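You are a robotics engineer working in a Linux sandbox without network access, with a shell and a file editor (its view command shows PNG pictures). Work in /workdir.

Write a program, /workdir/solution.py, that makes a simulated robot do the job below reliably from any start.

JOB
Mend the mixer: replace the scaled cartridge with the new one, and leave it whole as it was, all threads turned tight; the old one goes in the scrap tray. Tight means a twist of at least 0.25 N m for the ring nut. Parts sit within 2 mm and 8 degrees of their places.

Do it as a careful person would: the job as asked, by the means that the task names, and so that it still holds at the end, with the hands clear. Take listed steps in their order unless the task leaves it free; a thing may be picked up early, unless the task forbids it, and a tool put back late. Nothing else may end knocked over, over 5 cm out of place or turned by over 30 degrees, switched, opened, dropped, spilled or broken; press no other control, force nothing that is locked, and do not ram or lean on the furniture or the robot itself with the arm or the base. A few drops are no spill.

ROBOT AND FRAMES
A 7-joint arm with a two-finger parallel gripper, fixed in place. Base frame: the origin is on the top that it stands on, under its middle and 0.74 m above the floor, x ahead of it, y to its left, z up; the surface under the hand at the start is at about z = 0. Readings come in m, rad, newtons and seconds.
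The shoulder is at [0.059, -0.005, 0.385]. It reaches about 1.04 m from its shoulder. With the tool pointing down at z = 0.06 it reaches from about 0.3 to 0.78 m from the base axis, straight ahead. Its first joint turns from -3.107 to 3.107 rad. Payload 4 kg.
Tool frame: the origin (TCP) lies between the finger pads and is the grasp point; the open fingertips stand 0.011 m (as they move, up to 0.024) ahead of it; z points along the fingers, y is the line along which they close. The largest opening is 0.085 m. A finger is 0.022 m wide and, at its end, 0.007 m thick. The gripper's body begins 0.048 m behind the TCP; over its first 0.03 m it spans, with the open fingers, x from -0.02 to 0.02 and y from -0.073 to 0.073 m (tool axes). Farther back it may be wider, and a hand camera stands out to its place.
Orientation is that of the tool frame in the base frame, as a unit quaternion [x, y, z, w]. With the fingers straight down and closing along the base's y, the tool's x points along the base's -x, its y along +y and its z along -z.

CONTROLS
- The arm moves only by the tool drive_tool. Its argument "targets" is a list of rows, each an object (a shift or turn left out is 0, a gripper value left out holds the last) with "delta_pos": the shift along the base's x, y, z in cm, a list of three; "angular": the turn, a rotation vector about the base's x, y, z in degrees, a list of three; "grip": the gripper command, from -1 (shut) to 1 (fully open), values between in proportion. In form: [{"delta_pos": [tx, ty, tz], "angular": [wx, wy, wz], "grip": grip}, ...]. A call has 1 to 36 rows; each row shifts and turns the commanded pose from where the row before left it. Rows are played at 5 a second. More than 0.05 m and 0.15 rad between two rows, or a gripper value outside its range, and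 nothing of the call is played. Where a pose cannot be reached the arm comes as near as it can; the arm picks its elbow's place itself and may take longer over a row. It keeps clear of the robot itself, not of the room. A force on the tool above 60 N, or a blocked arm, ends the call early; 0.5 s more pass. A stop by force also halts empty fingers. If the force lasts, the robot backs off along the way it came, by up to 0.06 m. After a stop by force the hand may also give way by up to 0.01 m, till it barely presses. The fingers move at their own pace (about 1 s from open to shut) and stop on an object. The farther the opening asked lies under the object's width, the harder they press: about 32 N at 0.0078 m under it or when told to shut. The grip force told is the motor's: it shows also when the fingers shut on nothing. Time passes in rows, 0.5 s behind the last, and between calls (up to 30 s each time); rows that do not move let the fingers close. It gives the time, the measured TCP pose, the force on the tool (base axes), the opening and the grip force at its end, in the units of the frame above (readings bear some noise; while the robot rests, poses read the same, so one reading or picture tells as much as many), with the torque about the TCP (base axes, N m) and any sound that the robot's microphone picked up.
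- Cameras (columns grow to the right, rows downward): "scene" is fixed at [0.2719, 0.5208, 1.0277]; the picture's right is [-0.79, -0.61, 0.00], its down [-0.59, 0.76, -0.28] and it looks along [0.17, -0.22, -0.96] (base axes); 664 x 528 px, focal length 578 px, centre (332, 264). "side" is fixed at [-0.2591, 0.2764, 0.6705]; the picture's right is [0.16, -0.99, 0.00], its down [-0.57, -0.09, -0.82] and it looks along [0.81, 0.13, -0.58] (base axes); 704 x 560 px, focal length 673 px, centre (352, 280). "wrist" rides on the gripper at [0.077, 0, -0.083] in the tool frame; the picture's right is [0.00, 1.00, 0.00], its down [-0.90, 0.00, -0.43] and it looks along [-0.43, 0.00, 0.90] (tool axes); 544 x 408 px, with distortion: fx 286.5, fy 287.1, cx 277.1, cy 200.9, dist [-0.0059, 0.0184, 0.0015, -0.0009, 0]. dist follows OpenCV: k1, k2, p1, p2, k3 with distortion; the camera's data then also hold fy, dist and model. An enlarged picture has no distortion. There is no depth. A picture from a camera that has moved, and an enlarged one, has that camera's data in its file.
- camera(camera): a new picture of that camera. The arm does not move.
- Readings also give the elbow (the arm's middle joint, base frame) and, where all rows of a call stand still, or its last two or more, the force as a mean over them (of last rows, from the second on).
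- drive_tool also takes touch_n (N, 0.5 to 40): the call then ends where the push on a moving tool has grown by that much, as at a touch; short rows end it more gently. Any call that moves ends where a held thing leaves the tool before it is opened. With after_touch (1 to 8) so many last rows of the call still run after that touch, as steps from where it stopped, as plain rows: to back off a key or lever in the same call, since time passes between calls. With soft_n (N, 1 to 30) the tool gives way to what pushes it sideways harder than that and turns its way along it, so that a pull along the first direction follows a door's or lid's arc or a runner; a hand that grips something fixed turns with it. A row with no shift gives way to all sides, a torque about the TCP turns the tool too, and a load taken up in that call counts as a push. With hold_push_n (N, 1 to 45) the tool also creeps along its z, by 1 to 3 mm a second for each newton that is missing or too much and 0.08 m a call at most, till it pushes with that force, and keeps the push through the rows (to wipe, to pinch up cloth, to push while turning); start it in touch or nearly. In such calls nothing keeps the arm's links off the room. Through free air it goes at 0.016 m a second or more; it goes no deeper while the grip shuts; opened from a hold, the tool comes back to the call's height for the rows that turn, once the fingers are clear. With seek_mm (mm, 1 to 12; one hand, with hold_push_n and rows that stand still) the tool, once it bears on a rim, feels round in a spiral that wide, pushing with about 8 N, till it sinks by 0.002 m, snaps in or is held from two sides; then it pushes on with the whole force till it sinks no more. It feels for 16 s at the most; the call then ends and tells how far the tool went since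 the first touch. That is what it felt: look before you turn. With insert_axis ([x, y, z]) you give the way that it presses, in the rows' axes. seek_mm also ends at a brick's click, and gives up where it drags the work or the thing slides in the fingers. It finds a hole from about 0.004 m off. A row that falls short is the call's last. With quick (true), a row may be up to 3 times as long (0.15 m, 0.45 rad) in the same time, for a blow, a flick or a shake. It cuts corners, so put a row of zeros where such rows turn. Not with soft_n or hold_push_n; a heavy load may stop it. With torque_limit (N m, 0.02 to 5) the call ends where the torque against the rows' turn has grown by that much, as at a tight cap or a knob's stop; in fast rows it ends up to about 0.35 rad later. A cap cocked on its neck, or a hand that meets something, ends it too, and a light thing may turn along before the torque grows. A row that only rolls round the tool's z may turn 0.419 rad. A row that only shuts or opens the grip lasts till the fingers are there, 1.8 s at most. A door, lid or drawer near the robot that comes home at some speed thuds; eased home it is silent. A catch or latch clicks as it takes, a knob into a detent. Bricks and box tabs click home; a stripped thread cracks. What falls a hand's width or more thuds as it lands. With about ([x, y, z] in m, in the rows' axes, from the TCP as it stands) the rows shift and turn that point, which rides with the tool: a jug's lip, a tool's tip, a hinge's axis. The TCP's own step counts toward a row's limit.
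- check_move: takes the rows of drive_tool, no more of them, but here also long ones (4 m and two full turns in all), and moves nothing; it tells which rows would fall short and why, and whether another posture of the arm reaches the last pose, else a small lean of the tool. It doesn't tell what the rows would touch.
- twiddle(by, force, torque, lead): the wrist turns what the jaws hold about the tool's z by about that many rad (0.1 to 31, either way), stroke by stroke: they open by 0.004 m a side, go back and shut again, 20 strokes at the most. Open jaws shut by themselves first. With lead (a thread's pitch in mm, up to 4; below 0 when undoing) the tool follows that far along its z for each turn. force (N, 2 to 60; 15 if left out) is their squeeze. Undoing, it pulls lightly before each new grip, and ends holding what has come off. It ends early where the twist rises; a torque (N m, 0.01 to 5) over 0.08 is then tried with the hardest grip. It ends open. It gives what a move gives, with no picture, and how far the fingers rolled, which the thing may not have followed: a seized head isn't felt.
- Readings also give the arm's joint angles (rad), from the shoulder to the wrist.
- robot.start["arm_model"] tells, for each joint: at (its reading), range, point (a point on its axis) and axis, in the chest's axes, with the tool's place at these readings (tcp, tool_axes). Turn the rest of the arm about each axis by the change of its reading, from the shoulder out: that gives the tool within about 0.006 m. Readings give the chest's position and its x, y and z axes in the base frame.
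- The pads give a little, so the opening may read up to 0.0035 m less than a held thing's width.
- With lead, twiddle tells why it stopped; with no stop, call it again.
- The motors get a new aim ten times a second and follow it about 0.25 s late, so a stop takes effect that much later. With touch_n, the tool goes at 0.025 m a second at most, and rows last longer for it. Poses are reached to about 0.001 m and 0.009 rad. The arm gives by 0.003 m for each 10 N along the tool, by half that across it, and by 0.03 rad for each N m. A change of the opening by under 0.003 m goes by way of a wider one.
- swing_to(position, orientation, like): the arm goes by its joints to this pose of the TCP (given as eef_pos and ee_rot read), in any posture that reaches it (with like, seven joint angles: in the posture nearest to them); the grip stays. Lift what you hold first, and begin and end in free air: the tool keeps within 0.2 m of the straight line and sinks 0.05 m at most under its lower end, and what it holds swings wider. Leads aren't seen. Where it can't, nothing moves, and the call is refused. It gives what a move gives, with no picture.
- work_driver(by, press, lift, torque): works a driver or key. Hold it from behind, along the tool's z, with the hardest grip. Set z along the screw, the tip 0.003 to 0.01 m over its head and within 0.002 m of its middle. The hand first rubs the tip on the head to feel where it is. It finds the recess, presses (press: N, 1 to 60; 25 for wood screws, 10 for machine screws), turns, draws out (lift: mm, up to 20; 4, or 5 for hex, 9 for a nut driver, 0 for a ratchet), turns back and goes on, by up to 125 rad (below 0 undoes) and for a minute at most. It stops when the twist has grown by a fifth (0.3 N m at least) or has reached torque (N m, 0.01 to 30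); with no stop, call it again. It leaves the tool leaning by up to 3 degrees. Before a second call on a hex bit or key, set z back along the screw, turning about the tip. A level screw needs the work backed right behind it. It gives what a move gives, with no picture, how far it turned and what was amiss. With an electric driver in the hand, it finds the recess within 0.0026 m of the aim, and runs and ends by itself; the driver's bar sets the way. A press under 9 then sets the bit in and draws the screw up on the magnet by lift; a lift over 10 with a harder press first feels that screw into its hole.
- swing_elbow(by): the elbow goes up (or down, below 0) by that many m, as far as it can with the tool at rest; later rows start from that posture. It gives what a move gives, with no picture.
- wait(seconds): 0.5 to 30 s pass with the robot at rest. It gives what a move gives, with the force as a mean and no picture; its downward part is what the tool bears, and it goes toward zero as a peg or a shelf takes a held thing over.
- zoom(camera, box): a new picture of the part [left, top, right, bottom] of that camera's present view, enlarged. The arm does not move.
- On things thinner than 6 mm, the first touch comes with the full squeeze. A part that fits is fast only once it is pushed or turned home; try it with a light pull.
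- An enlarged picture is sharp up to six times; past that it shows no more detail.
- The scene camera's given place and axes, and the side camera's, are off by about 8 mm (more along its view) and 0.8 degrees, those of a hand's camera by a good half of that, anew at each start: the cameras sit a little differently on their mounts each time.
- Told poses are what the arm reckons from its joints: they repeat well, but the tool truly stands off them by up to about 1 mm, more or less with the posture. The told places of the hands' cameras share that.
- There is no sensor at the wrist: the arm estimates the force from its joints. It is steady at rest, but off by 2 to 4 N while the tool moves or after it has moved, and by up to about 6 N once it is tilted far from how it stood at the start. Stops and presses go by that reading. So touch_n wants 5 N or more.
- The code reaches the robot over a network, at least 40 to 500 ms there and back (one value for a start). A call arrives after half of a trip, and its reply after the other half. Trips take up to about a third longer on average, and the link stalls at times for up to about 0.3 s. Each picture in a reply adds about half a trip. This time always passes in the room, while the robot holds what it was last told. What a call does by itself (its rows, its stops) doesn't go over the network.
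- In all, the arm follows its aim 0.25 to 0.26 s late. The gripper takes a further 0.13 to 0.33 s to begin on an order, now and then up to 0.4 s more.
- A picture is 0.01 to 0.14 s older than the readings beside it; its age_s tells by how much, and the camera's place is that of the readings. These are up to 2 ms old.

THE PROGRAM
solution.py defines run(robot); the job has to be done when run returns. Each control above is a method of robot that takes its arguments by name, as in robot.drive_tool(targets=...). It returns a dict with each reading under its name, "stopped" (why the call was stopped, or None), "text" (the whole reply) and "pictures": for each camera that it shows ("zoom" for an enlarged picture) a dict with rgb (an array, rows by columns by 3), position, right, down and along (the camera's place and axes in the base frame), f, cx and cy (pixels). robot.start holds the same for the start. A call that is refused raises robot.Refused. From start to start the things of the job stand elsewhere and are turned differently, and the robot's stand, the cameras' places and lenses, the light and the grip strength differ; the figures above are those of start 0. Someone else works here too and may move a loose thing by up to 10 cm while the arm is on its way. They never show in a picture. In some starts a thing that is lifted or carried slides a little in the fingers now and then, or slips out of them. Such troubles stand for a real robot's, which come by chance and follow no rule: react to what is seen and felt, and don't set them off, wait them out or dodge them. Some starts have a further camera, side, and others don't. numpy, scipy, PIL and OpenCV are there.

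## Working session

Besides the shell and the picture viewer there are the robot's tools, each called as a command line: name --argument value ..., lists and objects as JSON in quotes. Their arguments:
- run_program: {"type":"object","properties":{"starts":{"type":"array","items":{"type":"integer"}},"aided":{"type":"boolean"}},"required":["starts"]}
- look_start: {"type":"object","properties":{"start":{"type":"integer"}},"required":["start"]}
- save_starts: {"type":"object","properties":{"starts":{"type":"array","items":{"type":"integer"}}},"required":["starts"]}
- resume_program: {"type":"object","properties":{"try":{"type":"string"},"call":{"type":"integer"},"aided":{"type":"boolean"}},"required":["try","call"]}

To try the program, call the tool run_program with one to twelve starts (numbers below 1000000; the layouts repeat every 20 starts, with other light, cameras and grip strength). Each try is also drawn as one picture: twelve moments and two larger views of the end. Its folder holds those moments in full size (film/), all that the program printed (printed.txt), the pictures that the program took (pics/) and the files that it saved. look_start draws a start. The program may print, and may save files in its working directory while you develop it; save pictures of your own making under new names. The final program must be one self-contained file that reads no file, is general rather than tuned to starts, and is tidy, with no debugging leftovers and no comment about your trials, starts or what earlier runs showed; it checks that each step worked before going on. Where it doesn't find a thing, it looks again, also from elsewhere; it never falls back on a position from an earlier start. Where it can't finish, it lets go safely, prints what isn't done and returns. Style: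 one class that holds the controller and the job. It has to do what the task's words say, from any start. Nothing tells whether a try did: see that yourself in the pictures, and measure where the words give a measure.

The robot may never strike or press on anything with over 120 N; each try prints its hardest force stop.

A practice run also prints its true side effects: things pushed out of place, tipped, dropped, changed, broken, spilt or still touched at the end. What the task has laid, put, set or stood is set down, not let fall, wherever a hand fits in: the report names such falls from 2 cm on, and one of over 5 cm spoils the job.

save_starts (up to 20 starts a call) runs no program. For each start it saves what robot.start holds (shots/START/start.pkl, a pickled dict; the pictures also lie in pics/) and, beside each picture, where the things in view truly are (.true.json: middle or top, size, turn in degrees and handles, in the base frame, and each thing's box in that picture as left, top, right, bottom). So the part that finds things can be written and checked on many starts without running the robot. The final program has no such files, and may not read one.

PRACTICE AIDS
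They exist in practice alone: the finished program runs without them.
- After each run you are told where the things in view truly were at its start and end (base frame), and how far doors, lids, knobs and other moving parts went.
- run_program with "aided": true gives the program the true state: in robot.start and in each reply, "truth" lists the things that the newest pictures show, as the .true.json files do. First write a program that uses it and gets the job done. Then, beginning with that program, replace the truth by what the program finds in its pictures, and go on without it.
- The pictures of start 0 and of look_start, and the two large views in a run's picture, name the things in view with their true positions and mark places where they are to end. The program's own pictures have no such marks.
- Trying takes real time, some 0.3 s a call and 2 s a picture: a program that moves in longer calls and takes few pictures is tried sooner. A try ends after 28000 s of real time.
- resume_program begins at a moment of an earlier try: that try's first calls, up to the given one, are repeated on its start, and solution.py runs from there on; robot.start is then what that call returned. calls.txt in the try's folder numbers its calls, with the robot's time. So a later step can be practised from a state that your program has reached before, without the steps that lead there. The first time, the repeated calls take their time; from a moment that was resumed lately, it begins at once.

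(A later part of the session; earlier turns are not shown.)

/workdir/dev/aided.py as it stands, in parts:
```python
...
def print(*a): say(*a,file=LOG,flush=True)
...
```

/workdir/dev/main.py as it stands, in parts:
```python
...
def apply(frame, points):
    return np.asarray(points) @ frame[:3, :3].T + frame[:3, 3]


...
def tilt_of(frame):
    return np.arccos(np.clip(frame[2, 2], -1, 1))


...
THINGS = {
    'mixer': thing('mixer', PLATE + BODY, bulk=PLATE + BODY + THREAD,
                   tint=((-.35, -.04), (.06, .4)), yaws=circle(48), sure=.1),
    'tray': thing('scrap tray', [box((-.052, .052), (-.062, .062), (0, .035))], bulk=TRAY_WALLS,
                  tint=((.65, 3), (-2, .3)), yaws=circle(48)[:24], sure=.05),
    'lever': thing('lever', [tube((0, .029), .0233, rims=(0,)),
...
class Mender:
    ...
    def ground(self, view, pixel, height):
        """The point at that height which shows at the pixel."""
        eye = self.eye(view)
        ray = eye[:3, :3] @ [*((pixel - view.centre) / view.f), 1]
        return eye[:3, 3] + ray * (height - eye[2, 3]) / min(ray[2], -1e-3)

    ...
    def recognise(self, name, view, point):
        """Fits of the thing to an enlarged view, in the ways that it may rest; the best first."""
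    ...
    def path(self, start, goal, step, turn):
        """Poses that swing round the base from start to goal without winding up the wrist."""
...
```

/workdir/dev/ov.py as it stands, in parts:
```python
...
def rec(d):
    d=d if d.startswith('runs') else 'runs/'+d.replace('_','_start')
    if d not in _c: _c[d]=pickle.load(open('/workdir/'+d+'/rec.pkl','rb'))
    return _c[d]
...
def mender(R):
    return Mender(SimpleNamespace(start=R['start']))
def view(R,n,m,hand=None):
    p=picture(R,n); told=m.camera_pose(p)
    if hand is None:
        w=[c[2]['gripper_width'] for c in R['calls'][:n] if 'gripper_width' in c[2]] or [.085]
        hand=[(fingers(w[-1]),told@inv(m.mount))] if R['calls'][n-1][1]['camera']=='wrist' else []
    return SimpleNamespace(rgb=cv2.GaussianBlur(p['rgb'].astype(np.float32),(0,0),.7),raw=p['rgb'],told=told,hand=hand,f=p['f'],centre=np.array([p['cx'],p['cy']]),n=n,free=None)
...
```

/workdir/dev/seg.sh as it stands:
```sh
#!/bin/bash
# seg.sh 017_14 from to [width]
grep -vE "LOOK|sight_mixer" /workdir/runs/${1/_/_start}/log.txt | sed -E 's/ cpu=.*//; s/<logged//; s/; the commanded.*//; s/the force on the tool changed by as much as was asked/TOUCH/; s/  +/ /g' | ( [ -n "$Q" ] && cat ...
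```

```bash
cd /workdir; sed -n 900,1330p dev/main.py
```

```text
            if cost < least:
                best, least = options[i], cost
        return best

    def bare(self, point):
        """Whether one of the first wide views shows plain table round the point."""
        disc = point + [(r * np.cos(a), r * np.sin(a), 0) for r in (.02, .05) for a in circle(12)]
        beside = apply(self.at['mixer'], [(.08, y, 0) for y in (-.1, -.07, .07, .1)])
        for view in self.overviews:
            patch, table = (self.sample(view.rgb, self.pixels(view, p)[None], cv2.BORDER_CONSTANT)[0]
                            for p in (disc, beside))
            against = np.log((patch + 8) / (np.median(table, axis=0) + 8))
            if table.any() and np.abs(against).max() < .35 and np.ptp(against, axis=1).max() < .1:
                return True
        return False

    def free_place(self):
        """Where to put the held part down: on bare table, in easy reach, with room all round."""
        mixer, rest, hold = self.at['mixer'], self.grip.rest, inv(self.hold)
        points = [apply(mixer, (x, y, 0)) for x in np.arange(0, .31, .025)
                  for y in np.arange(-.3, .31, .025)]
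        others = [apply(frame, THINGS[name].points) for name, frame in self.at.items()
                  if name != self.held]
        others += self.shunned + [self.lost[name] for name in self.lost if name not in self.at]
        others = np.vstack(others)[:, :2]

        def cost(point):
            out = norm(point[:2] - SHOULDER[:2])
            room = norm(others - point[:2], axis=1).min()
            return (60 * max(0, .1 - room) + 30 * max(0, abs(out - .52) - .12)
                    + 2 * norm(point - mixer[:3, 3]) + 2 * (not self.bare(point)))

        def tools(place):
            """The hand's pose there and, for a part left on its side, that of the next grip."""
            later = pointing(place[:3, 3], np.arctan2(place[1, 2], place[0, 2]), -.55)
            return [place @ hold] + [later] * int(abs(place[2, 2]) < .5)

        options = [(rent, pose(point, (0, 0, yaw)) @ rest)
                   for rent, *point in sorted((cost(point), *point) for point in points)[:30]
                   for yaw in np.arctan2(mixer[1, 0], mixer[0, 0]) + circle(12)]
        return self.roomiest(options, lambda o: o[0] + sum(map(self.effort, tools(o[1]))),
                             lambda o: sum(self.crowding(tool, .05) for tool in tools(o[1])))[1]

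    def homes(self, name):
        """The poses in which a part may go onto the mixer, or the old cartridge into the tray."""
        if name == 'old':
            tray = self.at['tray'][:3, 3]
            way = azimuth(tray)
            towards = np.clip(norm(tray[:2] - SHOULDER[:2]) - .65, 0, .018)
            point = tray + (-towards * np.cos(way), -towards * np.sin(way), TRAY_FLOOR - tray[2])
            return [pose(point, (0, 0, yaw)) for yaw in circle(24)]
        home = raised(self.at['mixer'], NUT_LOOSE if name == 'nut' else THINGS[name].seat)
        return [turned(home, yaw) for yaw in (circle(12) if name in ('nut', 'dome') else [0])]

    def effort(self, tool):
        """The strain of a pose and of the one over it from which it is reached."""
        return max(self.strain(tool), self.strain(raised(tool, max(0, .21 - tool[2, 3]))))

    def choose_grip(self, name, goals):
        """A grip from above that suits both where the part is and where it goes, or None."""
        item, source = THINGS[name], self.at[name]
        yaws = circle({'lever': 2, 'old': 4, 'new': 4}.get(name, 24))

        def effort(grip):
            backwards = name == 'lever' and grip[0, 0] < 0
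            there = min((self.effort(goal @ grip) for goal in goals), default=0)
            return self.effort(source @ grip) + there + 1.5 * backwards

        def crowding(grip):
            return 0 if name in self.mounted else self.hindrance(name, grip, item.width + .025)

        if name not in self.mounted and tilt_of(source) > .1:
            return None
        best = self.roomiest([pointing((0, 0, item.grip + .008 * abs(lean)), yaw, lean)
                              for yaw in yaws for lean in np.linspace(-.7, .7, 21)], effort, crowding)
        if effort(best) + crowding(best) < 10:
            return SimpleNamespace(pose=best, width=item.width, rest=np.eye(4))
        return None

    def side_grips(self, name):
        """All grips that the table and the part's own shape allow, each with its effort."""
        item, source = THINGS[name], self.at[name]
        spin = np.arctan2(source[2, 1], source[2, 0]) * (name != 'lever')
        for pinch, width in item.pinches:
            corners = np.vstack([edges(fingers(width), 1)[0], edges(WRIST, .03)[0]])
            margins = np.where(corners[:, 2] < -.07, .012, .0012)
            for lean, x, depth in product(circle(36), np.linspace(-.008, .008, 5), (.005, .011, .017)):
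                grip = turned(pinch, spin) @ pose(turn=(0, lean, 0)) @ pose((x, 0, -depth))
                tool = source @ grip
                if abs(tool[2, 1]) > .25 or (apply(tool, corners)[:, 2] < margins).any():
                    continue
                if gap(fingers(width + .006) + WRIST, apply(inv(grip), item.points)).min() < .0015:
                    continue
                effort = self.effort(tool) + 60 * (abs(x) + depth) + 4 * abs(tool[2, 1])
                yield effort, grip, width, corners, margins

    def choose_turn(self, name):
        """A grip with which a part can be put down nearer to upright, or else in the open."""
        item, source, options = THINGS[name], self.at[name], []
        for effort, grip, width, corners, margins in self.side_grips(name):
            for lean in np.radians(np.arange(-70, 71, 10)):
                rest = grounded(pointing((0, 0, 0), 0, lean) @ inv(grip), item.points)
                tilt = tilt_of(rest)
                stays = tilt < item.sway or abs(np.sin(2 * tilt)) < .01
                rolls = name == 'lever' and abs(rest[2, 0]) > .2
                if stays and not rolls and (apply(rest @ grip, corners)[:, 2] > margins).all():
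                    options.append(SimpleNamespace(pose=grip, width=width, rest=rest,
                                                   effort=effort + 2 * lean ** 2 + 8 * tilt))
        best = self.roomiest(options, lambda grip: grip.effort,
                             lambda grip: self.hindrance(name, grip.pose, grip.width + .018))
        if best is None or self.effort(source @ best.pose) >= 10:
            raise Setback(f'the {item.title} cannot be gripped where it lies')
        return best

    # ------------------------------------------------------------ picking and placing

    def check_hold(self):
        """Measures how the part lies in the fingers, where it may have slid."""
        name, item = self.held, THINGS[self.held]
        view = self.look(apply(self.tool @ self.hold, (0, 0, item.centre[2])), .055)
        tool = view.hand[0][1]
        twist = .08 * (name == 'lever')
        best = still = self.fit([view], item.shape, tool @ self.hold,
                                (.0005, .0004, .0005, .004, .006, twist / 6), pivot=tool)
        for down, pitch in ((0, 0), (.01, 0), (0, .15), (0, -.15), (.01, .15), (.01, -.15), (.02, 0)):
            guess = tool @ pose((0, 0, down), (0, pitch, 0)) @ self.hold
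            fit = self.fit([view], item.shape, guess, (.004, .0004, .005, .005, .08, twist), pivot=tool)
            if fit.score > max(best.score, 1.08 * still.score):
                best = fit
            if best.score > 1.2 * item.sure:
                break
        if best.score > item.sure:
            self.hold = inv(tool) @ best.pose
        return best.score > item.sure

    def confirm(self, name):
        """Makes sure that a part on the table is still where it was, and measures it closely."""
        item = THINGS[name]
        view = self.look(apply(self.at[name], (0, 0, item.centre[2])), .055)
        standing = tilt_of(self.at[name]) < .01 and self.at[name][2, 3] < .001
        fit = self.refit(name, [view], self.at[name], .002, .05, 0 if standing else .02)
        if fit.score < item.sure * (1 if standing else .8):
            self.lose(name, apply(self.at[name], item.centre))
            raise Setback(f'the {item.title} is no longer where it was')
        self.at[name] = fit.pose
        return view

    def take_hold(self, name, grip):
        self.set_fingers(0)
        self.handled.add(name)
        self.mounted.discard(name)
        if abs(self.width - grip.width) > .003:
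            raise Setback(f'the fingers missed the {THINGS[name].title}')
        self.held, self.grip, self.hold = name, grip, inv(self.tool) @ self.at[name]
        self.hold[1, 3] -= apply(self.hold, grip.pose[:3, 3])[1]

    def grasp(self, name, grip, room=.025):
        """Brings the fingers round a part, that much wider than it, and shuts them."""
        mounted, tool = name in self.mounted, self.at[name] @ grip.pose
        self.hop(raised(tool, max(.035, .19 - tool[2, 3])) if mounted else backed(tool),
                 grip.width + room)
        if not mounted:
            self.confirm(name)
        if not self.move(self.at[name] @ grip.pose, .005, touch_n=10):
            raise Setback(f'the fingers met something on their way to the {THINGS[name].title}')
        self.settle(self.at[name] @ grip.pose, .001)
        if not mounted:
            self.confirm(name)
        self.take_hold(name, grip)

    def set_up(self, name, goals):
        """Finds a part and gives its grip; one that is tumbled or hemmed in is first stood free."""
        for _ in range(5):
            self.locate(name)
            grip = self.choose_grip(name, goals)
            if grip:
                return grip
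            self.grasp(name, self.choose_turn(name), .018)
            self.move(backed(self.aim), .005)
            self.lower(self.free_place())
        raise Setback(f'the {THINGS[name].title} does not stay upright')

    def pick(self, name, goals):
        """Finds a part, on the mixer or off it, grips it and lifts it clear."""
        grip = self.set_up(name, goals)
        mounted = name in self.mounted
        if mounted and name == 'nut':
            self.unscrew()
        else:
            self.grasp(name, grip)
        clear = (.115 if name in ('old', 'new') else .163) - (self.tool @ self.hold)[2, 3]
        self.move(raised(self.aim, max(.03, clear)) if mounted else backed(self.aim), .005)

    def lower(self, place):
        """Sets the held part down on a place, by touch, and lets go of it there."""
        name = self.held
        self.hop(raised(place, .045) @ inv(self.hold))
        self.check_hold()
        self.move(raised(place, .012) @ inv(self.hold), .005, touch_n=8)
        before = np.inf
        for _ in range(4):
            touched = not self.move(raised(place, -.012) @ inv(self.hold), .002, touch_n=6)
            high = (self.tool @ self.hold)[2, 3] - place[2, 3]
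            if touched and (high < .002 or before - .001 < high < .016):
                break
            before = high
        else:
            self.shunned.append(place[:3, 3])
            raise Setback(f'the {THINGS[name].title} found no footing')
        self.release()
        self.at[name] = place
        self.move(self.aim @ pose((0, 0, -.05)), .01)

    def press_home(self, home):
        """Guides the held part down to its home on the mixer; tells whether it got there."""
        item = THINGS[self.held]

        def short():
            return (self.tool @ self.hold)[2, 3] - home[2, 3] > .003

        entry = raised(home, item.entry - home[2, 3]) @ inv(self.hold)
        if not self.move(entry, .005, touch_n=10):
            return False
        self.settle(entry)
        for _ in range(2):
            self.move(raised(home, -.004) @ inv(self.hold), .003, touch_n=12)
            if not short():
                return True
        self.drive([{'delta_pos': [0, 0, 0]}] * 3, hold_push_n=12, seek_mm=3, insert_axis=[0, 0, -1])
        self.aim = self.tool
        return not short()

    def snap_in(self):
        """Eases the dome up and presses it down again till it is heard to snap."""
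        for _ in range(3):
            if 'snap' in self.sound:
                break
            self.move(raised(self.aim, .008), .004)
            self.move(raised(self.aim, -.014), .003, touch_n=15)
        return 'snap' in self.sound

    def seat(self):
        """Puts the held part on the mixer and lets go only once it is home."""
        name = self.held
        for _ in range(3):
            def home():
                return min(self.homes(name), key=lambda goal: self.strain(goal @ inv(self.hold)))

            over = (.135 if name == 'new' else .185) - home()[2, 3]
            self.hop(raised(home(), over) @ inv(self.hold))
            self.check_hold()
            self.sight_mixer()
            goal = home()
            self.move(raised(goal, over) @ inv(self.hold))
            self.sound = ''
            if self.press_home(goal) and (name != 'dome' or self.snap_in()):
                self.release()
                self.mounted.add(name)
                return
            self.move(raised(self.aim, goal[2, 3] + over - (self.aim @ self.hold)[2, 3]), .005)
        raise Setback(f'the {THINGS[name].title} does not go home')

    # ------------------------------------------------------------ the ring nut

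    def nut_grip(self, foot, side):
        """The tool's pose at the one or the other end of a half turn of the nut."""
        axis = self.at['mixer'][:3, 3]
        return pointing((*axis[:2], foot + THINGS['nut'].grip), azimuth(axis) + side * np.pi / 2)

    def reach_for_nut(self, foot, side):
        grip = self.nut_grip(foot, side)
        if self.aim[2, 3] > .16:
            self.hop(raised(grip, .07), .065)
            if not self.move(grip, .005, touch_n=10):
                raise Setback('the fingers met something on their way to the ring nut')
        else:
            self.set_fingers(.06)
            self.move(grip, turn=.4)
        self.settle(grip, .0007)
        self.at['nut'] = raised(self.at['mixer'], foot)
        self.take_hold('nut', SimpleNamespace(pose=inv(self.at['nut']) @ grip,
                                              width=THINGS['nut'].width, rest=np.eye(4)))

    def unscrew(self):
        """Turns the nut by half turns till a light pull lifts it off its thread."""
        foot = min(self.at['nut'][2, 3], NUT_LOOSE)
        for _ in range(12):
            self.reach_for_nut(foot, -1)
            foot = min(foot + NUT_PITCH / 2, NUT_LOOSE + .001)
            self.move(self.nut_grip(foot, 1), turn=.2)
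            if foot > NUT_LOOSE - .001:
                before = self.tool[2, 3]
                self.move(self.nut_grip(foot + .004, 1), .002)
                if self.tool[2, 3] - before > .0025:
                    return
                self.move(self.nut_grip(foot, 1))
            self.held = None
        raise Setback('the ring nut does not come off')

    def twist_holds(self):
        """Turns the nut on in small steps; tells whether it resists as a tight one does.

        The pads ride over the nut's flutes, so single readings say little.
        """
        twists = []
        while len(twists) < 12:
            self.move(turned(self.aim, -.05), turn=.025)
            twists.append(self.reply['ft_torque'][2])
            if len(twists) >= 3 and np.mean(twists[-3:]) > .4:
                return True
            if len(twists) >= 4 and np.mean(twists) < .1:
                return False
        return np.mean(twists) > .2

    def tighten(self):
        foot = NUT_LOOSE
        for stroke in range(12):
            self.reach_for_nut(foot, 1)
            foot = max(foot - NUT_PITCH / 2, THINGS['nut'].seat)
            tight = stroke > 6 and self.twist_holds()
            end = self.nut_grip(foot, -1)
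            while not tight and wrap(heading(self.aim) - heading(end) - 1.5) > -1.45:
                free = self.move(end, turn=.2 if stroke < 6 else .08, torque_limit=.4)
                tight = not free and self.twist_holds()
            if tight:
                self.release()
                self.mounted.add('nut')
                return
            self.held = None
        raise Setback('the ring nut does not come tight')

    # ------------------------------------------------------------ the job

    def find_loose(self):
        for name in ('tray', 'new'):
            found = self.spot(name, 'scene')
            if found:
                self.at[name] = found[0]
            if name == 'tray' or not found:
                self.search(name)

    def take_off(self, name):
        self.pick(name, [])
        self.lower(self.free_place())

    def scrapped(self):
        x, y, z = apply(inv(self.at['tray']) @ self.at['old'], THINGS['old'].centre)
        return abs(x) < .045 and abs(y) < .055 and z < .055

    def scrap(self):
        if 'old' in self.handled:
            self.locate('old')
            if self.scrapped():
                return
        self.pick('old', self.homes('old'))

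        def place():
            return min(self.homes('old'), key=lambda goal: self.strain(goal @ inv(self.hold)))

        for _ in range(4):
            before = self.at['tray'][:2, 3]
            self.hop(raised(place(), .07) @ inv(self.hold))
            found = self.spot('tray', 'wrist')
            if found:
                self.at['tray'] = found[0]
            else:
                self.search('tray')
            if norm(self.at['tray'][:2, 3] - before) < .01:
                break
        self.lower(place())
        self.confirm('old')

    def put_on(self, name):
        item = THINGS[name]
        self.pick(name, self.homes(name))
        self.seat()
        if name == 'nut':
            self.tighten()
        sits = self.inspect(name)
        if sits is None or abs(sits[2, 3] - item.seat) > .003 or sits[2, 2] < np.cos(.08):
            raise Setback(f'the {item.title} does not sit right')

    def let_go(self):
        """Frees the hand: a held part is set down, and the open fingers go up."""
        if self.held:
            foot = (self.tool @ self.hold)[2, 3]
            if norm(self.tool[:2, 3] - self.at['mixer'][:2, 3]) < .04 and foot < .165:
                self.move(raised(self.aim, .165 - foot), .005)
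            self.lower(self.free_place())
        self.set_fingers(max(self.width, .07))
        self.move(raised(self.aim, max(0, .2 - self.aim[2, 3])), .02)

    def persist(self, step, *arguments):
        """Does a step, beginning it again from a fresh look after each setback."""
        for left in range(5, -1, -1):
            try:
                if left < 5:
                    self.let_go()
                return step(*arguments)
            except Setback as setback:
                if not left:
                    raise
                print(f'Trying again: {setback}.')

    def run(self):
        steps = [('finding the mixer', self.survey), ('finding the loose things', self.find_loose)]
        steps += [(f'taking off the {THINGS[name].title}', self.take_off, name)
                  for name in ('lever', 'dome', 'nut')]
        steps += [('scrapping the scaled cartridge', self.scrap)]
        steps += [(f'fitting the {THINGS[name].title}', self.put_on, name)
                  for name in ('new', 'nut', 'dome', 'lever')]
        try:
            while steps:
                self.persist(*steps[0][1:])
                steps.pop(0)
            print('The mixer is mended.')
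        except (Setback, self.robot.Refused) as trouble:
            print(f"Stopped, as {trouble}. Not done: {', '.join(step[0] for step in steps)}.")
        try:
            self.persist(self.let_go)
        except (Setback, self.robot.Refused) as trouble:
            print(f'The hand is not clear, as {trouble}.')


def run(robot):
    Mender(robot).run()
```

```bash
cd /workdir; cat dev/tail.py dev/build.sh dev/drop.py dev/t_rec.py dev/edlib.py dev/ov.py; nproc
```

```text
# ======================================================== development logging
import pickle, sys, time, traceback
np.set_printoptions(precision=4, suppress=True, linewidth=220)
_LOG = open('log.txt', 'w')
_TN = {'lever': 'tap lever', 'dome': 'dome cover', 'nut': 'ring nut', 'old': 'scaled cartridge', 'new': 'new cartridge', 'tray': 'mixer scrap'}
def _log(*a): print(*a, file=_LOG, flush=True)
def _who(skip=2, n=3):
    f = sys._getframe(skip); out = []
    while f and len(out) < n:
        k = f.f_code.co_name
        if k not in ('drive', 'move', '<genexpr>', '<listcomp>', '<lambda>', 'call', 'look', 'fit', 'persist', 'run', 'refit'): out.append(k)
        f = f.f_back
    return '<'.join(out)
class _Tap:
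    def __init__(s, robot): s.r = robot; s.start = robot.start; s.Refused = robot.Refused; s.calls = []; s.truth = {}
    def __getattr__(s, k):
        def call(**a):
            r = getattr(s.r, k)(**a); q = dict(r)
            if r.get('pictures'): q['pictures'] = {n: {**p, 'rgb': cv2.imencode('.png', p['rgb'])[1]} for n, p in r['pictures'].items()}
            s.calls.append((k, a, q)); n = len(s.calls)
            for t in r.get('truth') or []: s.truth[t['name']] = t
            if 'eef_pos' in r:
                known = ('t:', 'eef_pos', 'ee_rot', 'contact_force', 'ft_torque', 'gripper_width', 'finger_force', 'joint angles', 'elbow', 'chest', 'joints allow', 'mean force', 'stopped in')
                extra = [l for l in r['text'].split('\n') if not l.startswith(known)]
                T = Rotation.from_quat(r['ee_rot']).as_matrix(); st = r['stopped'] or ''
                _log(f"{n} {_who()} t={r['t']:.1f} p={np.array(r['eef_pos'])} psi={np.degrees(heading(T)):.1f} lean={np.degrees(np.arcsin(T[2,0])):.1f} F={r['contact_force']} Tz={r['ft_torque'][2]} w={r['gripper_width']} q={np.round(r['joint angles'],2)} {st[:110]} {extra or ''}")
            return r
        return call
class _Dev(Mender):
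    def look(s, *a, **k):
        v = super().look(*a, **k); v.n = len(s.robot.calls); _log(v.n, 'LOOK', _who(), k or a[2:] or '', 'f', round(v.f)); return v
    def fit(s, views, solids, guess, play, covers=(), pivot=None, camera_play=(0,) * 6, step=.002):
        t = time.process_time(); f = super().fit(views, solids, guess, play, covers, pivot, camera_play, step)
        name = [n for n, i in THINGS.items() if any(x is solids[-1] for x in i.shape)]
        d = inv(guess) @ f.pose; txt = ''
        if name == ['old', 'new']: name = [sys._getframe(1).f_locals.get('name', 'new')]
        tr = s.robot.truth.get(_TN.get(name[0])) if name else None
        if tr and 'centre' in tr:
            c = apply(f.pose, THINGS[name[0]].centre)
            txt = f"err={((c - tr['centre']) * 1000).round(1)} yaw={np.degrees(wrap(np.arctan2(f.pose[1,0], f.pose[0,0]) - np.radians(tr['yaw'] - 90))):.0f} tilt={np.degrees(tilt_of(f.pose)):.1f}/{tr['tilt']}"
        _log(f"   FIT {views[0].n} {_who()} {name} score={f.score:.3f} at={f.pose[:3,3]} d={(d[:3,3]*1000).round(1)} {np.degrees(turn_of(d)).round(1)} {txt} cpu={time.process_time()-t:.2f}",
             *(['trim', (s.trim @ f.trim)[:3, 3] * 1000, np.degrees(turn_of(s.trim @ f.trim))] if any(camera_play) else []))
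        s.fits.append(dict(views=[v.n for v in views], who=_who(), name=name, score=f.score, pose=f.pose, eyes=[s.eye(v) @ f.trim for v in views], hand=[v.hand for v in views], solids=solids, covers=list(covers), step=step))
        return f
    def persist(s, step, *a):
        def logged(*a):
            _log('STEP', step.__name__, *a[:1])
            try: return step(*a)
            except Setback as e: _log('SETBACK', e); raise
        return super().persist(logged, *a)
    def choose_turn(s, name):
        g = super().choose_turn(name); T = s.at[name] @ g.pose
        _log(f"TURN {name} {np.degrees(tilt_of(s.at[name])):.0f}->{np.degrees(tilt_of(g.rest)):.0f} w={g.width} lean={np.degrees(np.arctan2(T[2,0],-T[2,2])):.0f} effort={g.effort:.1f} clear={s.clearance(T, opening=g.width+.018, but=name):.4f}")
        return g
    def examine(s, name, point):
        ok = super().examine(name, point); tr = s.robot.truth.get(_TN[name], {})
        _log('EXAMINE', name, point, ok, 'true', tr.get('centre'), tr.get('tilt')); return ok
_MAKE = _Dev
def run(robot):
    tap = _Tap(robot); m = _MAKE(tap); m.fits = []
    try: m.run()
    except Exception:
        traceback.print_exc(file=_LOG); print('CRASH', traceback.format_exc()[-400:])
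    _LOG.flush()
    pickle.dump(dict(start=robot.start, calls=tap.calls, fits=m.fits), open('rec.pkl', 'wb'))
#!/bin/bash
cd /workdir
case "$1" in
final) cp dev/main.py solution.py;;
drop) cat dev/main.py dev/tail.py dev/drop.py > solution.py; echo "PLAN = $2; SEED = ${3:-0}" >> solution.py;;
*) cat dev/main.py dev/tail.py > solution.py;;
esac

class _Drop(_Dev):
    """practice: lets parts fall on purpose, then recovers them"""
    def drop(s, name, rng):
        s.pick(name, [])
        mixer = s.at['mixer']
        for _ in range(200):
            p = apply(mixer, (rng.uniform(.05, .22), rng.uniform(-.15, .2), rng.uniform(.15, .22)))
            T = pointing(p, azimuth(p) + rng.uniform(-1.2, 1.2), rng.uniform(-.7, .9))
            if s.strain(T) < 4 and s.clearance(T, .05) > .03 and min(norm(p[:2] - f[:2, 3]) for n, f in s.at.items() if n != name) > .06: break
        s.hop(T)
        s.held = None; s.set_fingers(.08); s.lose(name, s.tool[:3, 3]); s.robot.wait(seconds=2)
    def cycle(s, name, rng):
        try: s.persist(s.drop, name, rng)
        except Setback: return False
        n0 = len(s.robot.calls); _log('DROPPED', name, n0)
        try:
            s.persist(s.set_up, name, s.homes(name)); ok = True
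        except Setback as e: ok = False
        tr = s.robot.truth.get(_TN[name], {})
        msg = f"RECOVERED {name} {ok} calls {n0}-{len(s.robot.calls)} tilt now {tr.get('tilt')}"; _log(msg); print(msg)
        return ok
    def run(s):
        rng = np.random.default_rng(int(abs(s.tool[0, 3] * 1e4 + s.lenses['scene']['f'] * 1e3)) + SEED)
        s.persist(s.survey); s.persist(s.find_loose)
        for name in PLAN:
            if name in s.mounted: s.persist(s.take_off, name)
            for _ in range(PLAN[name]):
                if not s.cycle(name, rng): break
_MAKE = _Drop
"""t_rec.py run:view:name ...  re-run recognise on a recorded view, compare with truth"""
import sys,time; sys.path.insert(0,'/workdir/dev')
from ov import *
np.set_printoptions(precision=3,suppress=True,linewidth=200)
TN={'lever':'tap lever','dome':'dome cover','nut':'ring nut','old':'scaled cartridge','new':'new cartridge','tray':'scrap tray'}
ims=[];L=[]
for a in sys.argv[1:]:
    d,n,name=a.split(':'); n=int(n); R=rec(d); m=mender(R)
    F=[f for f in R['fits'] if 'triangulate' in f['who']][-1]
    m.trim=inv(view(R,F['views'][0],m).told)@F['eyes'][0]; m.at['mixer']=F['pose']
    v=view(R,n,m); pt=m.ground(v,np.array(v.rgb.shape[1::-1])/2,.02)
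    tr=[t for t in R['calls'][n-1][2].get('truth',[]) if t['name']==TN[name]]
    t=time.process_time(); fits=m.recognise(name,v,pt)
    print(a,'cpu %.1f'%(time.process_time()-t),'true tilt',tr and tr[0].get('tilt'),[(round(float(f.score),2),round(np.degrees(tilt_of(f.pose))),tr and round(1000*norm(apply(f.pose,THINGS[name].centre)-tr[0]['centre']))) for f in fits[:5]])
    if fits: ims.append(draw(m,v,m.eye(v),THINGS[name].shape,fits[0].pose)); L.append(a)
save(ims,L,'/workdir/pics/o.png',4,420)
P='/workdir/dev/main.py'
s=open(P).read()
def rep(a,b,n=1):
    global s
    assert s.count(a)==n,(s.count(a),a)
    s=s.replace(a,b)
def between(a,b,new):
    global s
    assert s.count(a)==1,(s.count(a),a)
    i=s.index(a); j=s.index(b,i)
    s=s[:i]+new+s[j:]
def done():
    compile(s,P,'exec'); open(P,'w').write(s)
"""ov.py OUT COLS W run:view[:k] ...  draw the best fit (or k-th) on that view"""
import sys,pickle,numpy as np,cv2
sys.path.insert(0,'/workdir/dev')
from main import *
from types import SimpleNamespace
_c={}
def rec(d):
    d=d if d.startswith('runs') else 'runs/'+d.replace('_','_start')
    if d not in _c: _c[d]=pickle.load(open('/workdir/'+d+'/rec.pkl','rb'))
    return _c[d]
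def picture(R,n):
    p=dict(list(R['calls'][n-1][2]['pictures'].values())[0]); p['rgb']=cv2.imdecode(p['rgb'],1); return p
def mender(R):
    return Mender(SimpleNamespace(start=R['start']))
def view(R,n,m,hand=None):
    p=picture(R,n); told=m.camera_pose(p)
    if hand is None:
        w=[c[2]['gripper_width'] for c in R['calls'][:n] if 'gripper_width' in c[2]] or [.085]
        hand=[(fingers(w[-1]),told@inv(m.mount))] if R['calls'][n-1][1]['camera']=='wrist' else []
    return SimpleNamespace(rgb=cv2.GaussianBlur(p['rgb'].astype(np.float32),(0,0),.7),raw=p['rgb'],told=told,hand=hand,f=p['f'],centre=np.array([p['cx'],p['cy']]),n=n,free=None)
def trim_of(R):
    m=mender(R); f=[f for f in R['fits'] if f['who'].startswith('calibrate')][-1]
    return inv(view(R,f['views'][0],m).told)@f['eyes'][0]
def draw(m,v,eye,solids,frame,covers=(),k=2,col=(0,255,0),im=None):
    if im is None: im=cv2.resize(v.raw,None,fx=k,fy=k,interpolation=cv2.INTER_CUBIC)
    _,px,_=m.outline(v,eye,solids,frame,covers,.0015)
    for p in px: cv2.circle(im,tuple(((p+.5)*k-.5).round().astype(int)),1,col,-1)
    return im
def save(ims,labels,out,cols,w):
    T=[]
    for im,l in zip(ims,labels):
        im=cv2.resize(im,(w,w*3//4),interpolation=cv2.INTER_AREA); cv2.putText(im,l,(4,16),0,.5,(255,255,0),1); T.append(im)
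    while len(T)%cols: T.append(T[0]*0)
    cv2.imwrite(out,np.vstack([np.hstack(T[i:i+cols]) for i in range(0,len(T),cols)])[...,::-1])
if __name__=='__main__':
    ims=[];L=[]
    for a in sys.argv[4:]:
        d,n,*k=a.split(':'); n=int(n); R=rec(d); m=mender(R); v=view(R,n,m)
        F=[f for f in R['fits'] if n in f['views']]
        if F and k!=['-']:
            f=F[int(k[0])] if k else max(F,key=lambda f:f['score'])
            ims.append(draw(m,v,f['eyes'][f['views'].index(n)],f['solids'],f['pose'],f['covers'])); L.append(f"{a} {f['name']} {f['score']:.2f}")
        else: ims.append(v.raw); L.append(a)
    save(ims,L,sys.argv[1],int(sys.argv[2]),int(sys.argv[3]))
2
```

```bash
cd /workdir; dev/build.sh dev; cp dev/main.py dev/main_v3.py; cat dev/stats.py; cat dev/sq.sh
```

```text
import sys,re,glob,collections,numpy as np
S=collections.defaultdict(list)
for d in sys.argv[1:]:
    best={}
    for l in open(d+'/log.txt'):
        m=re.match(r"\s+FIT (\d+) (\w+)<(\w+)\S* (\[.*?\]) score=([\d.]+)",l)
        if m:
            k=(m[1],m[2],m[3],m[4])
            if k not in best or float(m[5])>best[k][0]: best[k]=(float(m[5]),l)
    for k,(s,l) in best.items(): S[k[1],k[2] if k[1]=='inspect' else '',k[3]].append((s,d.split('start')[-1].strip('/'),k[0]))
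for k in sorted(S):
    v=sorted(S[k]); print(k,len(v),'med %.2f'%np.median([x[0] for x in v]),' '.join('%.2f(%s:%s)'%x for x in v[:6]))
#!/bin/bash
Q=1 /workdir/dev/seg.sh $1 $2 $3 ${4:-330} | grep -vE '^ \[|^$' | sed -E 's/ t=[0-9.]+//; s/ Tz=\S+//; s/ F=\[[^]]*\]//; s/ d=\[[^]]*\] \[[^]]*\]//; s/<(cycle|set_up|<module>|search|locate)//g; s/\[array.*//'
```

run_program --starts '[40,41,42,43]' --aided true

```text
start 40: the program ran to its end; ended at 479 s after 286 calls; force stops 0; side effects: none; picture: runs/020_start40/film.png
truly, at the start (base frame, m): new cartridge middle [0.242, 0.16, 0.04], turned 112.0 degrees; tap lever middle [0.429, 0.349, 0.146], turned -135.0 degrees; dome cover middle [0.453, 0.325, 0.114], turned -135.0 degrees; mixer scrap top [0.615, 0.544, 0.004], turned -135.0 degrees
truly, at the end (base frame, m): new cartridge middle [0.453, 0.326, 0.114], turned -136.0 degrees; tap lever middle [0.43, 0.35, 0.146], turned -135.0 degrees; dome cover middle [0.453, 0.325, 0.114], turned -148.0 degrees; scaled cartridge middle [0.604, 0.532, 0.044], turned -136.0 degrees; mixer scrap top [0.615, 0.544, 0.004], turned -135.0 degrees; leaflet middle [0.651, 0.121, 0.133], turned -132.0 degrees; scrap tray middle [0.615, 0.544, 0.018], turned -135.0 degrees
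Trying again: the ring nut slipped out.
The mixer is mended.

start 41: the program ran to its end; ended at 484 s after 302 calls; force stops 0; side effects: none; picture: runs/020_start41/film.png
truly, at the start (base frame, m): new cartridge middle [0.3, 0.04, 0.04], turned -171.0 degrees; tap lever middle [0.45, -0.007, 0.146], turned 180.0 degrees; dome cover middle [0.45, -0.04, 0.114], turned 180.0 degrees; mixer scrap top [0.72, 0.0, 0.004], turned 180.0 degrees; leaflet middle [0.36, -0.293, 0.133], turned 169.0 degrees
truly, at the end (base frame, m): new cartridge middle [0.451, -0.04, 0.114], turned -180.0 degrees; tap lever middle [0.45, -0.007, 0.146], turned -179.0 degrees; dome cover middle [0.45, -0.04, 0.114], turned 151.0 degrees; scaled cartridge middle [0.712, 0.001, 0.044], turned -180.0 degrees; mixer scrap top [0.72, 0.0, 0.004], turned 180.0 degrees; leaflet middle [0.36, -0.293, 0.133], turned 169.0 degrees; scrap tray middle [0.72, 0.0, 0.018], turned 180.0 degrees
The mixer is mended.

start 42: the program ran to its end; ended at 456 s after 293 calls; force stops 0; side effects: none; picture: runs/020_start42/film.png
truly, at the start (base frame, m): new cartridge middle [0.003, -0.229, 0.04], turned 134.0 degrees; tap lever middle [0.043, -0.4, 0.146], turned 90.0 degrees; dome cover middle [0.01, -0.4, 0.114], turned 90.0 degrees; mixer scrap top [0.05, -0.67, 0.004], turned 90.0 degrees
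truly, at the end (base frame, m): new cartridge middle [0.011, -0.4, 0.114], turned 90.0 degrees; tap lever middle [0.044, -0.4, 0.146], turned 89.0 degrees; dome cover middle [0.01, -0.4, 0.114], turned 90.0 degrees; scaled cartridge middle [0.052, -0.654, 0.044], turned 90.0 degrees; mixer scrap top [0.05, -0.67, 0.004], turned 90.0 degrees; leaflet middle [-0.213, -0.296, 0.133], turned 91.0 degrees; scrap tray middle [0.05, -0.67, 0.018], turned 90.0 degrees
The mixer is mended.

start 43: the program ran to its end; ended at 569 s after 303 calls; force stops 0; side effects: none; picture: runs/020_start43/film.png
truly, at the start (base frame, m): new cartridge middle [0.289, -0.067, 0.04], turned 90.0 degrees; tap lever middle [0.5, -0.007, 0.146], turned 180.0 degrees; dome cover middle [0.5, -0.04, 0.114], turned 180.0 degrees; mixer scrap top [0.77, 0.0, 0.004], turned 180.0 degrees; leaflet middle [0.563, -0.287, 0.133], turned 162.0 degrees
truly, at the end (base frame, m): new cartridge middle [0.5, -0.04, 0.114], turned -180.0 degrees; tap lever middle [0.5, -0.006, 0.146], turned 180.0 degrees; dome cover middle [0.5, -0.04, 0.114], turned 180.0 degrees; scaled cartridge middle [0.752, 0.001, 0.044], turned -180.0 degrees; mixer scrap top [0.77, 0.0, 0.004], turned -180.0 degrees; leaflet middle [0.563, -0.287, 0.133], turned 162.0 degrees; scrap tray middle [0.77, 0.0, 0.018], turned -180.0 degrees
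The mixer is mended.
```

```bash
cd /workdir; export OMP_NUM_THREADS=1; python dev/t_rec.py 019_1:469:nut 019_1:471:nut 019_1:459:nut 018_1:222:lever; grep -E "RECOVERED|TURN|EXAMINE|SETBACK" runs/019_start1/log.txt | tail -40 | cut -c1-170
```

```text
019_1:469:nut cpu 0.4 true tilt 90 [(0.09, 90, 15), (0.09, 90, 14), (0.08, 0, 16), (0.08, 90, 19), (0.08, 180, 15)]
019_1:471:nut cpu 0.4 true tilt 90 [(0.11, 90, 16), (0.1, 90, 14), (0.1, 90, 15), (0.08, 0, 24), (0.08, 180, 20)]
019_1:459:nut cpu 0.4 true tilt 90 [(0.25, 90, 2), (0.09, 90, 18), (0.09, 0, 16), (0.08, 90, 14), (0.08, 180, 15)]
018_1:222:lever cpu 1.4 true tilt 90 [(0.15, 90, 2), (0.14, 90, 2), (0.14, 90, 2), (0.14, 0, 5), (0.14, 180, 4)]
SETBACK the new cartridge is no longer where it was
RECOVERED new False calls 34-128 tilt now 88
EXAMINE lever [0.6068 0.1329 0.0155] True true [0.608, 0.134, 0.016] 0
EXAMINE lever [0.2347 0.1303 0.0155] True true [0.236, 0.131, 0.016] 0
RECOVERED lever True calls 175-186 tilt now 0
SETBACK the arm did not get there (out of reach)
EXAMINE lever [0.6323 0.16   0.0155] True true [0.634, 0.16, 0.016] 0
EXAMINE lever [0.5438 0.203  0.0155] True true [0.544, 0.205, 0.016] 0
TURN lever 6->0 w=0.047 lean=4 effort=1.1 clear=0.0631
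RECOVERED lever True calls 234-265 tilt now 0
EXAMINE dome [0.4154 0.0408 0.016 ] True true [0.417, 0.041, 0.016] 180
TURN dome 180->90 w=0.0524 lean=60 effort=18.2 clear=0.0063
SETBACK the hand met something on its way down
TURN dome 180->90 w=0.0524 lean=60 effort=17.9 clear=0.0064
SETBACK the hand met something on its way down
TURN dome 180->90 w=0.0524 lean=60 effort=17.9 clear=0.0064
SETBACK the hand met something on its way down
TURN dome 180->90 w=0.0524 lean=60 effort=17.9 clear=0.0064
SETBACK the hand met something on its way down
TURN dome 180->90 w=0.0524 lean=60 effort=17.9 clear=0.0064
SETBACK the hand met something on its way down
TURN dome 180->90 w=0.0524 lean=60 effort=17.9 clear=0.0064
SETBACK the hand met something on its way down
RECOVERED dome False calls 299-354 tilt now 180
EXAMINE nut [0.3401 0.1624 0.0087] True true [0.341, 0.163, 0.009] 180
TURN nut 180->90 w=0.0465 lean=-40 effort=17.7 clear=0.0207
EXAMINE nut [0.3238 0.2403 0.0233] False true [0.308, 0.246, 0.023] 90
SETBACK the ring nut is not to be seen
EXAMINE nut [0.2957 0.2487 0.0233] False true [0.308, 0.246, 0.023] 90
SETBACK the ring nut is not to be seen
EXAMINE nut [0.3151 0.2382 0.0233] False true [0.308, 0.246, 0.023] 90
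SETBACK the ring nut is not to be seen
EXAMINE nut [0.3145 0.2371 0.0233] True true [0.308, 0.246, 0.023] 90
TURN nut 98->0 w=0.0465 lean=-38 effort=5.7 clear=0.0910
SETBACK the ring nut is no longer where it was
EXAMINE nut [0.3008 0.2506 0.0233] False true [0.308, 0.246, 0.023] 90
SETBACK the ring nut is not to be seen
EXAMINE nut [0.3156 0.2384 0.0233] False true [0.308, 0.246, 0.023] 90
SETBACK the ring nut is not to be seen
RECOVERED nut False calls 431-631 tilt now 90
```

View /workdir/pics/o.png

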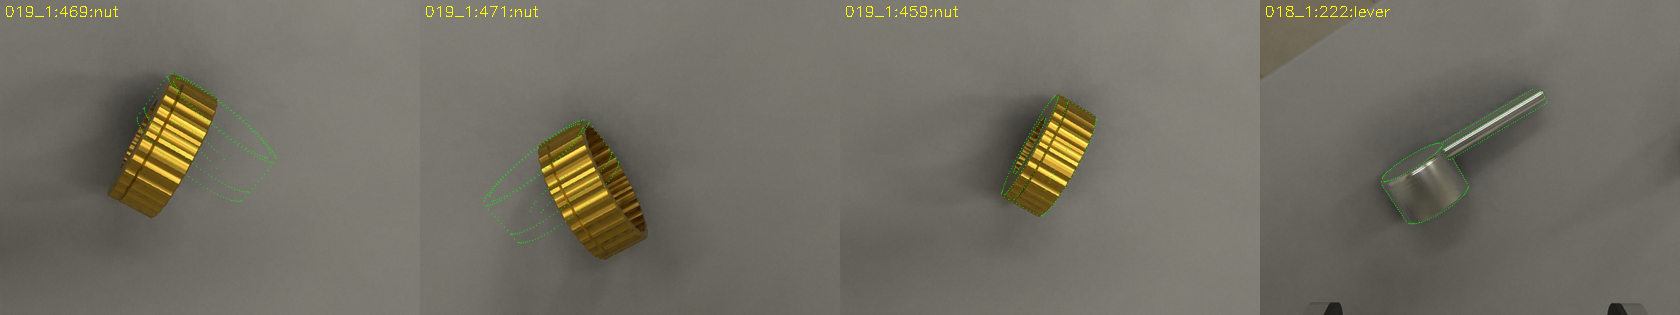

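```bash
cd /workdir; export OMP_NUM_THREADS=1; cat > dev/t_set.py <<'E'
"""t_set.py runs...  re-run recognise on all recorded views where the thing truly is near the middle"""
import sys,time,re,collections; sys.path.insert(0,'/workdir/dev')
from ov import *
TN={'lever':'tap lever','dome':'dome cover','nut':'ring nut','old':'scaled cartridge','new':'new cartridge','tray':'scrap tray'}
S=collections.defaultdict(list); bad=[]
for d in sys.argv[1:]:
    R=rec(d); m=mender(R)
    F=[f for f in R['fits'] if 'triangulate' in f['who']][-1]
    m.trim=inv(view(R,F['views'][0],m).told)@F['eyes'][0]; m.at['mixer']=F['pose']
    seen={}
    for f in R['fits']:
        if f['who'].startswith('recognise') and f['name'] and f['name'][0] in TN: seen[f['views'][0]]=f['name'][0]
    cnt=collections.Counter()
    for n,name in seen.items():
        tr=[t for t in R['calls'][n-1][2].get('truth',[]) if t['name']==TN[name]]
        if not tr or name=='tray': continue
        tr=tr[0]; v=view(R,n,m); pt=m.ground(v,np.array(v.rgb.shape[1::-1])/2,.02)
        if norm(pt[:2]-tr['centre'][:2])>.03 or tr['centre'][2]>.06: continue
        key=(name,'wrist' if v.hand else 'scene',int(round(tr['tilt']/30)*30))
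        k2=key+(tuple(np.round(tr['centre'],2)),); cnt[k2]+=1
        if cnt[k2]>4: continue
        fits=m.recognise(name,v,pt)
        def good(f): return norm(apply(f.pose,THINGS[name].centre)-tr['centre'])<(.007 if v.hand else .025) and abs(np.degrees(tilt_of(f.pose))-tr['tilt'])<25
        g=[f.score for f in fits if good(f)]; b=[f.score for f in fits if not good(f)]
        S[key].append((max(g,default=0),max(b,default=0)))
        if max(g,default=0)<=max(b,default=0): bad.append(f"{d}:{n}:{name}")
for k in sorted(S):
    a=np.array(S[k]); print(k,len(a),'right',int((a[:,0]>a[:,1]).sum()),'good min/med %.2f %.2f'%(a[:,0].min(),np.median(a[:,0])),'bad med/max %.2f %.2f'%(np.median(a[:,1]),a[:,1].max()))
print(' '.join(bad))
E
time python dev/t_set.py 018_1 018_2 019_1 019_2 020_40 020_41 020_42 020_43
```

```text
('dome', 'wrist', 0) 6 right 6 good min/med 0.30 0.31 bad med/max 0.11 0.12
('dome', 'wrist', 180) 8 right 8 good min/med 0.19 0.21 bad med/max 0.12 0.17
('lever', 'wrist', 0) 35 right 23 good min/med 0.17 0.21 bad med/max 0.20 0.25
('lever', 'wrist', 90) 4 right 4 good min/med 0.15 0.16 bad med/max 0.14 0.16
('lever', 'wrist', 180) 7 right 7 good min/med 0.20 0.24 bad med/max 0.16 0.21
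('new', 'scene', 0) 5 right 5 good min/med 0.07 0.29 bad med/max 0.07 0.10
('new', 'wrist', 0) 27 right 27 good min/med 0.25 0.30 bad med/max 0.09 0.12
('new', 'wrist', 90) 20 right 19 good min/med 0.00 0.20 bad med/max 0.11 0.15
('nut', 'scene', 90) 2 right 1 good min/med 0.00 0.06 bad med/max 0.04 0.09
('nut', 'wrist', 0) 5 right 5 good min/med 0.28 0.29 bad med/max 0.14 0.15
('nut', 'wrist', 90) 4 right 3 good min/med 0.00 0.22 bad med/max 0.09 0.09
('nut', 'wrist', 180) 3 right 3 good min/med 0.22 0.22 bad med/max 0.16 0.16
018_1:168:lever 018_1:179:lever 019_1:152:lever 019_1:157:lever 019_1:161:lever 019_1:184:lever 019_1:211:lever 019_1:220:lever 019_1:464:nut 019_1:469:nut 019_2:67:new 020_42:260:lever 020_42:269:lever 020_43:269:lever 020_43:278:lever
real	1m40.385s
user	1m40.099s
sys	0m0.256s
```

```bash
cd /workdir; export OMP_NUM_THREADS=1; python dev/t_rec.py 018_1:168:lever 018_1:179:lever 019_1:152:lever 019_1:184:lever 020_42:260:lever 020_43:269:lever 019_2:67:new 019_1:464:nut
```

```text
018_1:168:lever cpu 1.3 true tilt 0 [(0.23, 18, 9), (0.23, 18, 9), (0.22, 18, 9), (0.22, 180, 3), (0.22, 180, 3)]
018_1:179:lever cpu 1.3 true tilt 0 [(0.22, 18, 9), (0.21, 18, 9), (0.21, 18, 9), (0.2, 0, 3), (0.2, 0, 3)]
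019_1:152:lever cpu 1.4 true tilt 0 [(0.25, 180, 3), (0.24, 180, 3), (0.23, 180, 3), (0.22, 0, 2), (0.22, 0, 2)]
019_1:184:lever cpu 1.4 true tilt 0 [(0.22, 180, 5), (0.21, 180, 5), (0.19, 0, 2), (0.19, 0, 2), (0.19, 180, 39)]
020_42:260:lever cpu 1.5 true tilt 0 [(0.22, 180, 2), (0.21, 180, 2), (0.21, 0, 1), (0.21, 180, 45), (0.21, 0, 1)]
020_43:269:lever cpu 1.5 true tilt 0 [(0.23, 180, 2), (0.22, 180, 2), (0.21, 180, 46), (0.21, 0, 44), (0.21, 0, 2)]
019_2:67:new cpu 0.5 true tilt 89 [(0.13, 90, 26), (0.13, 90, 25), (0.13, 90, 25), (0.09, 0, 30), (0.09, 0, 31)]
019_1:464:nut cpu 0.4 true tilt 90 []
```

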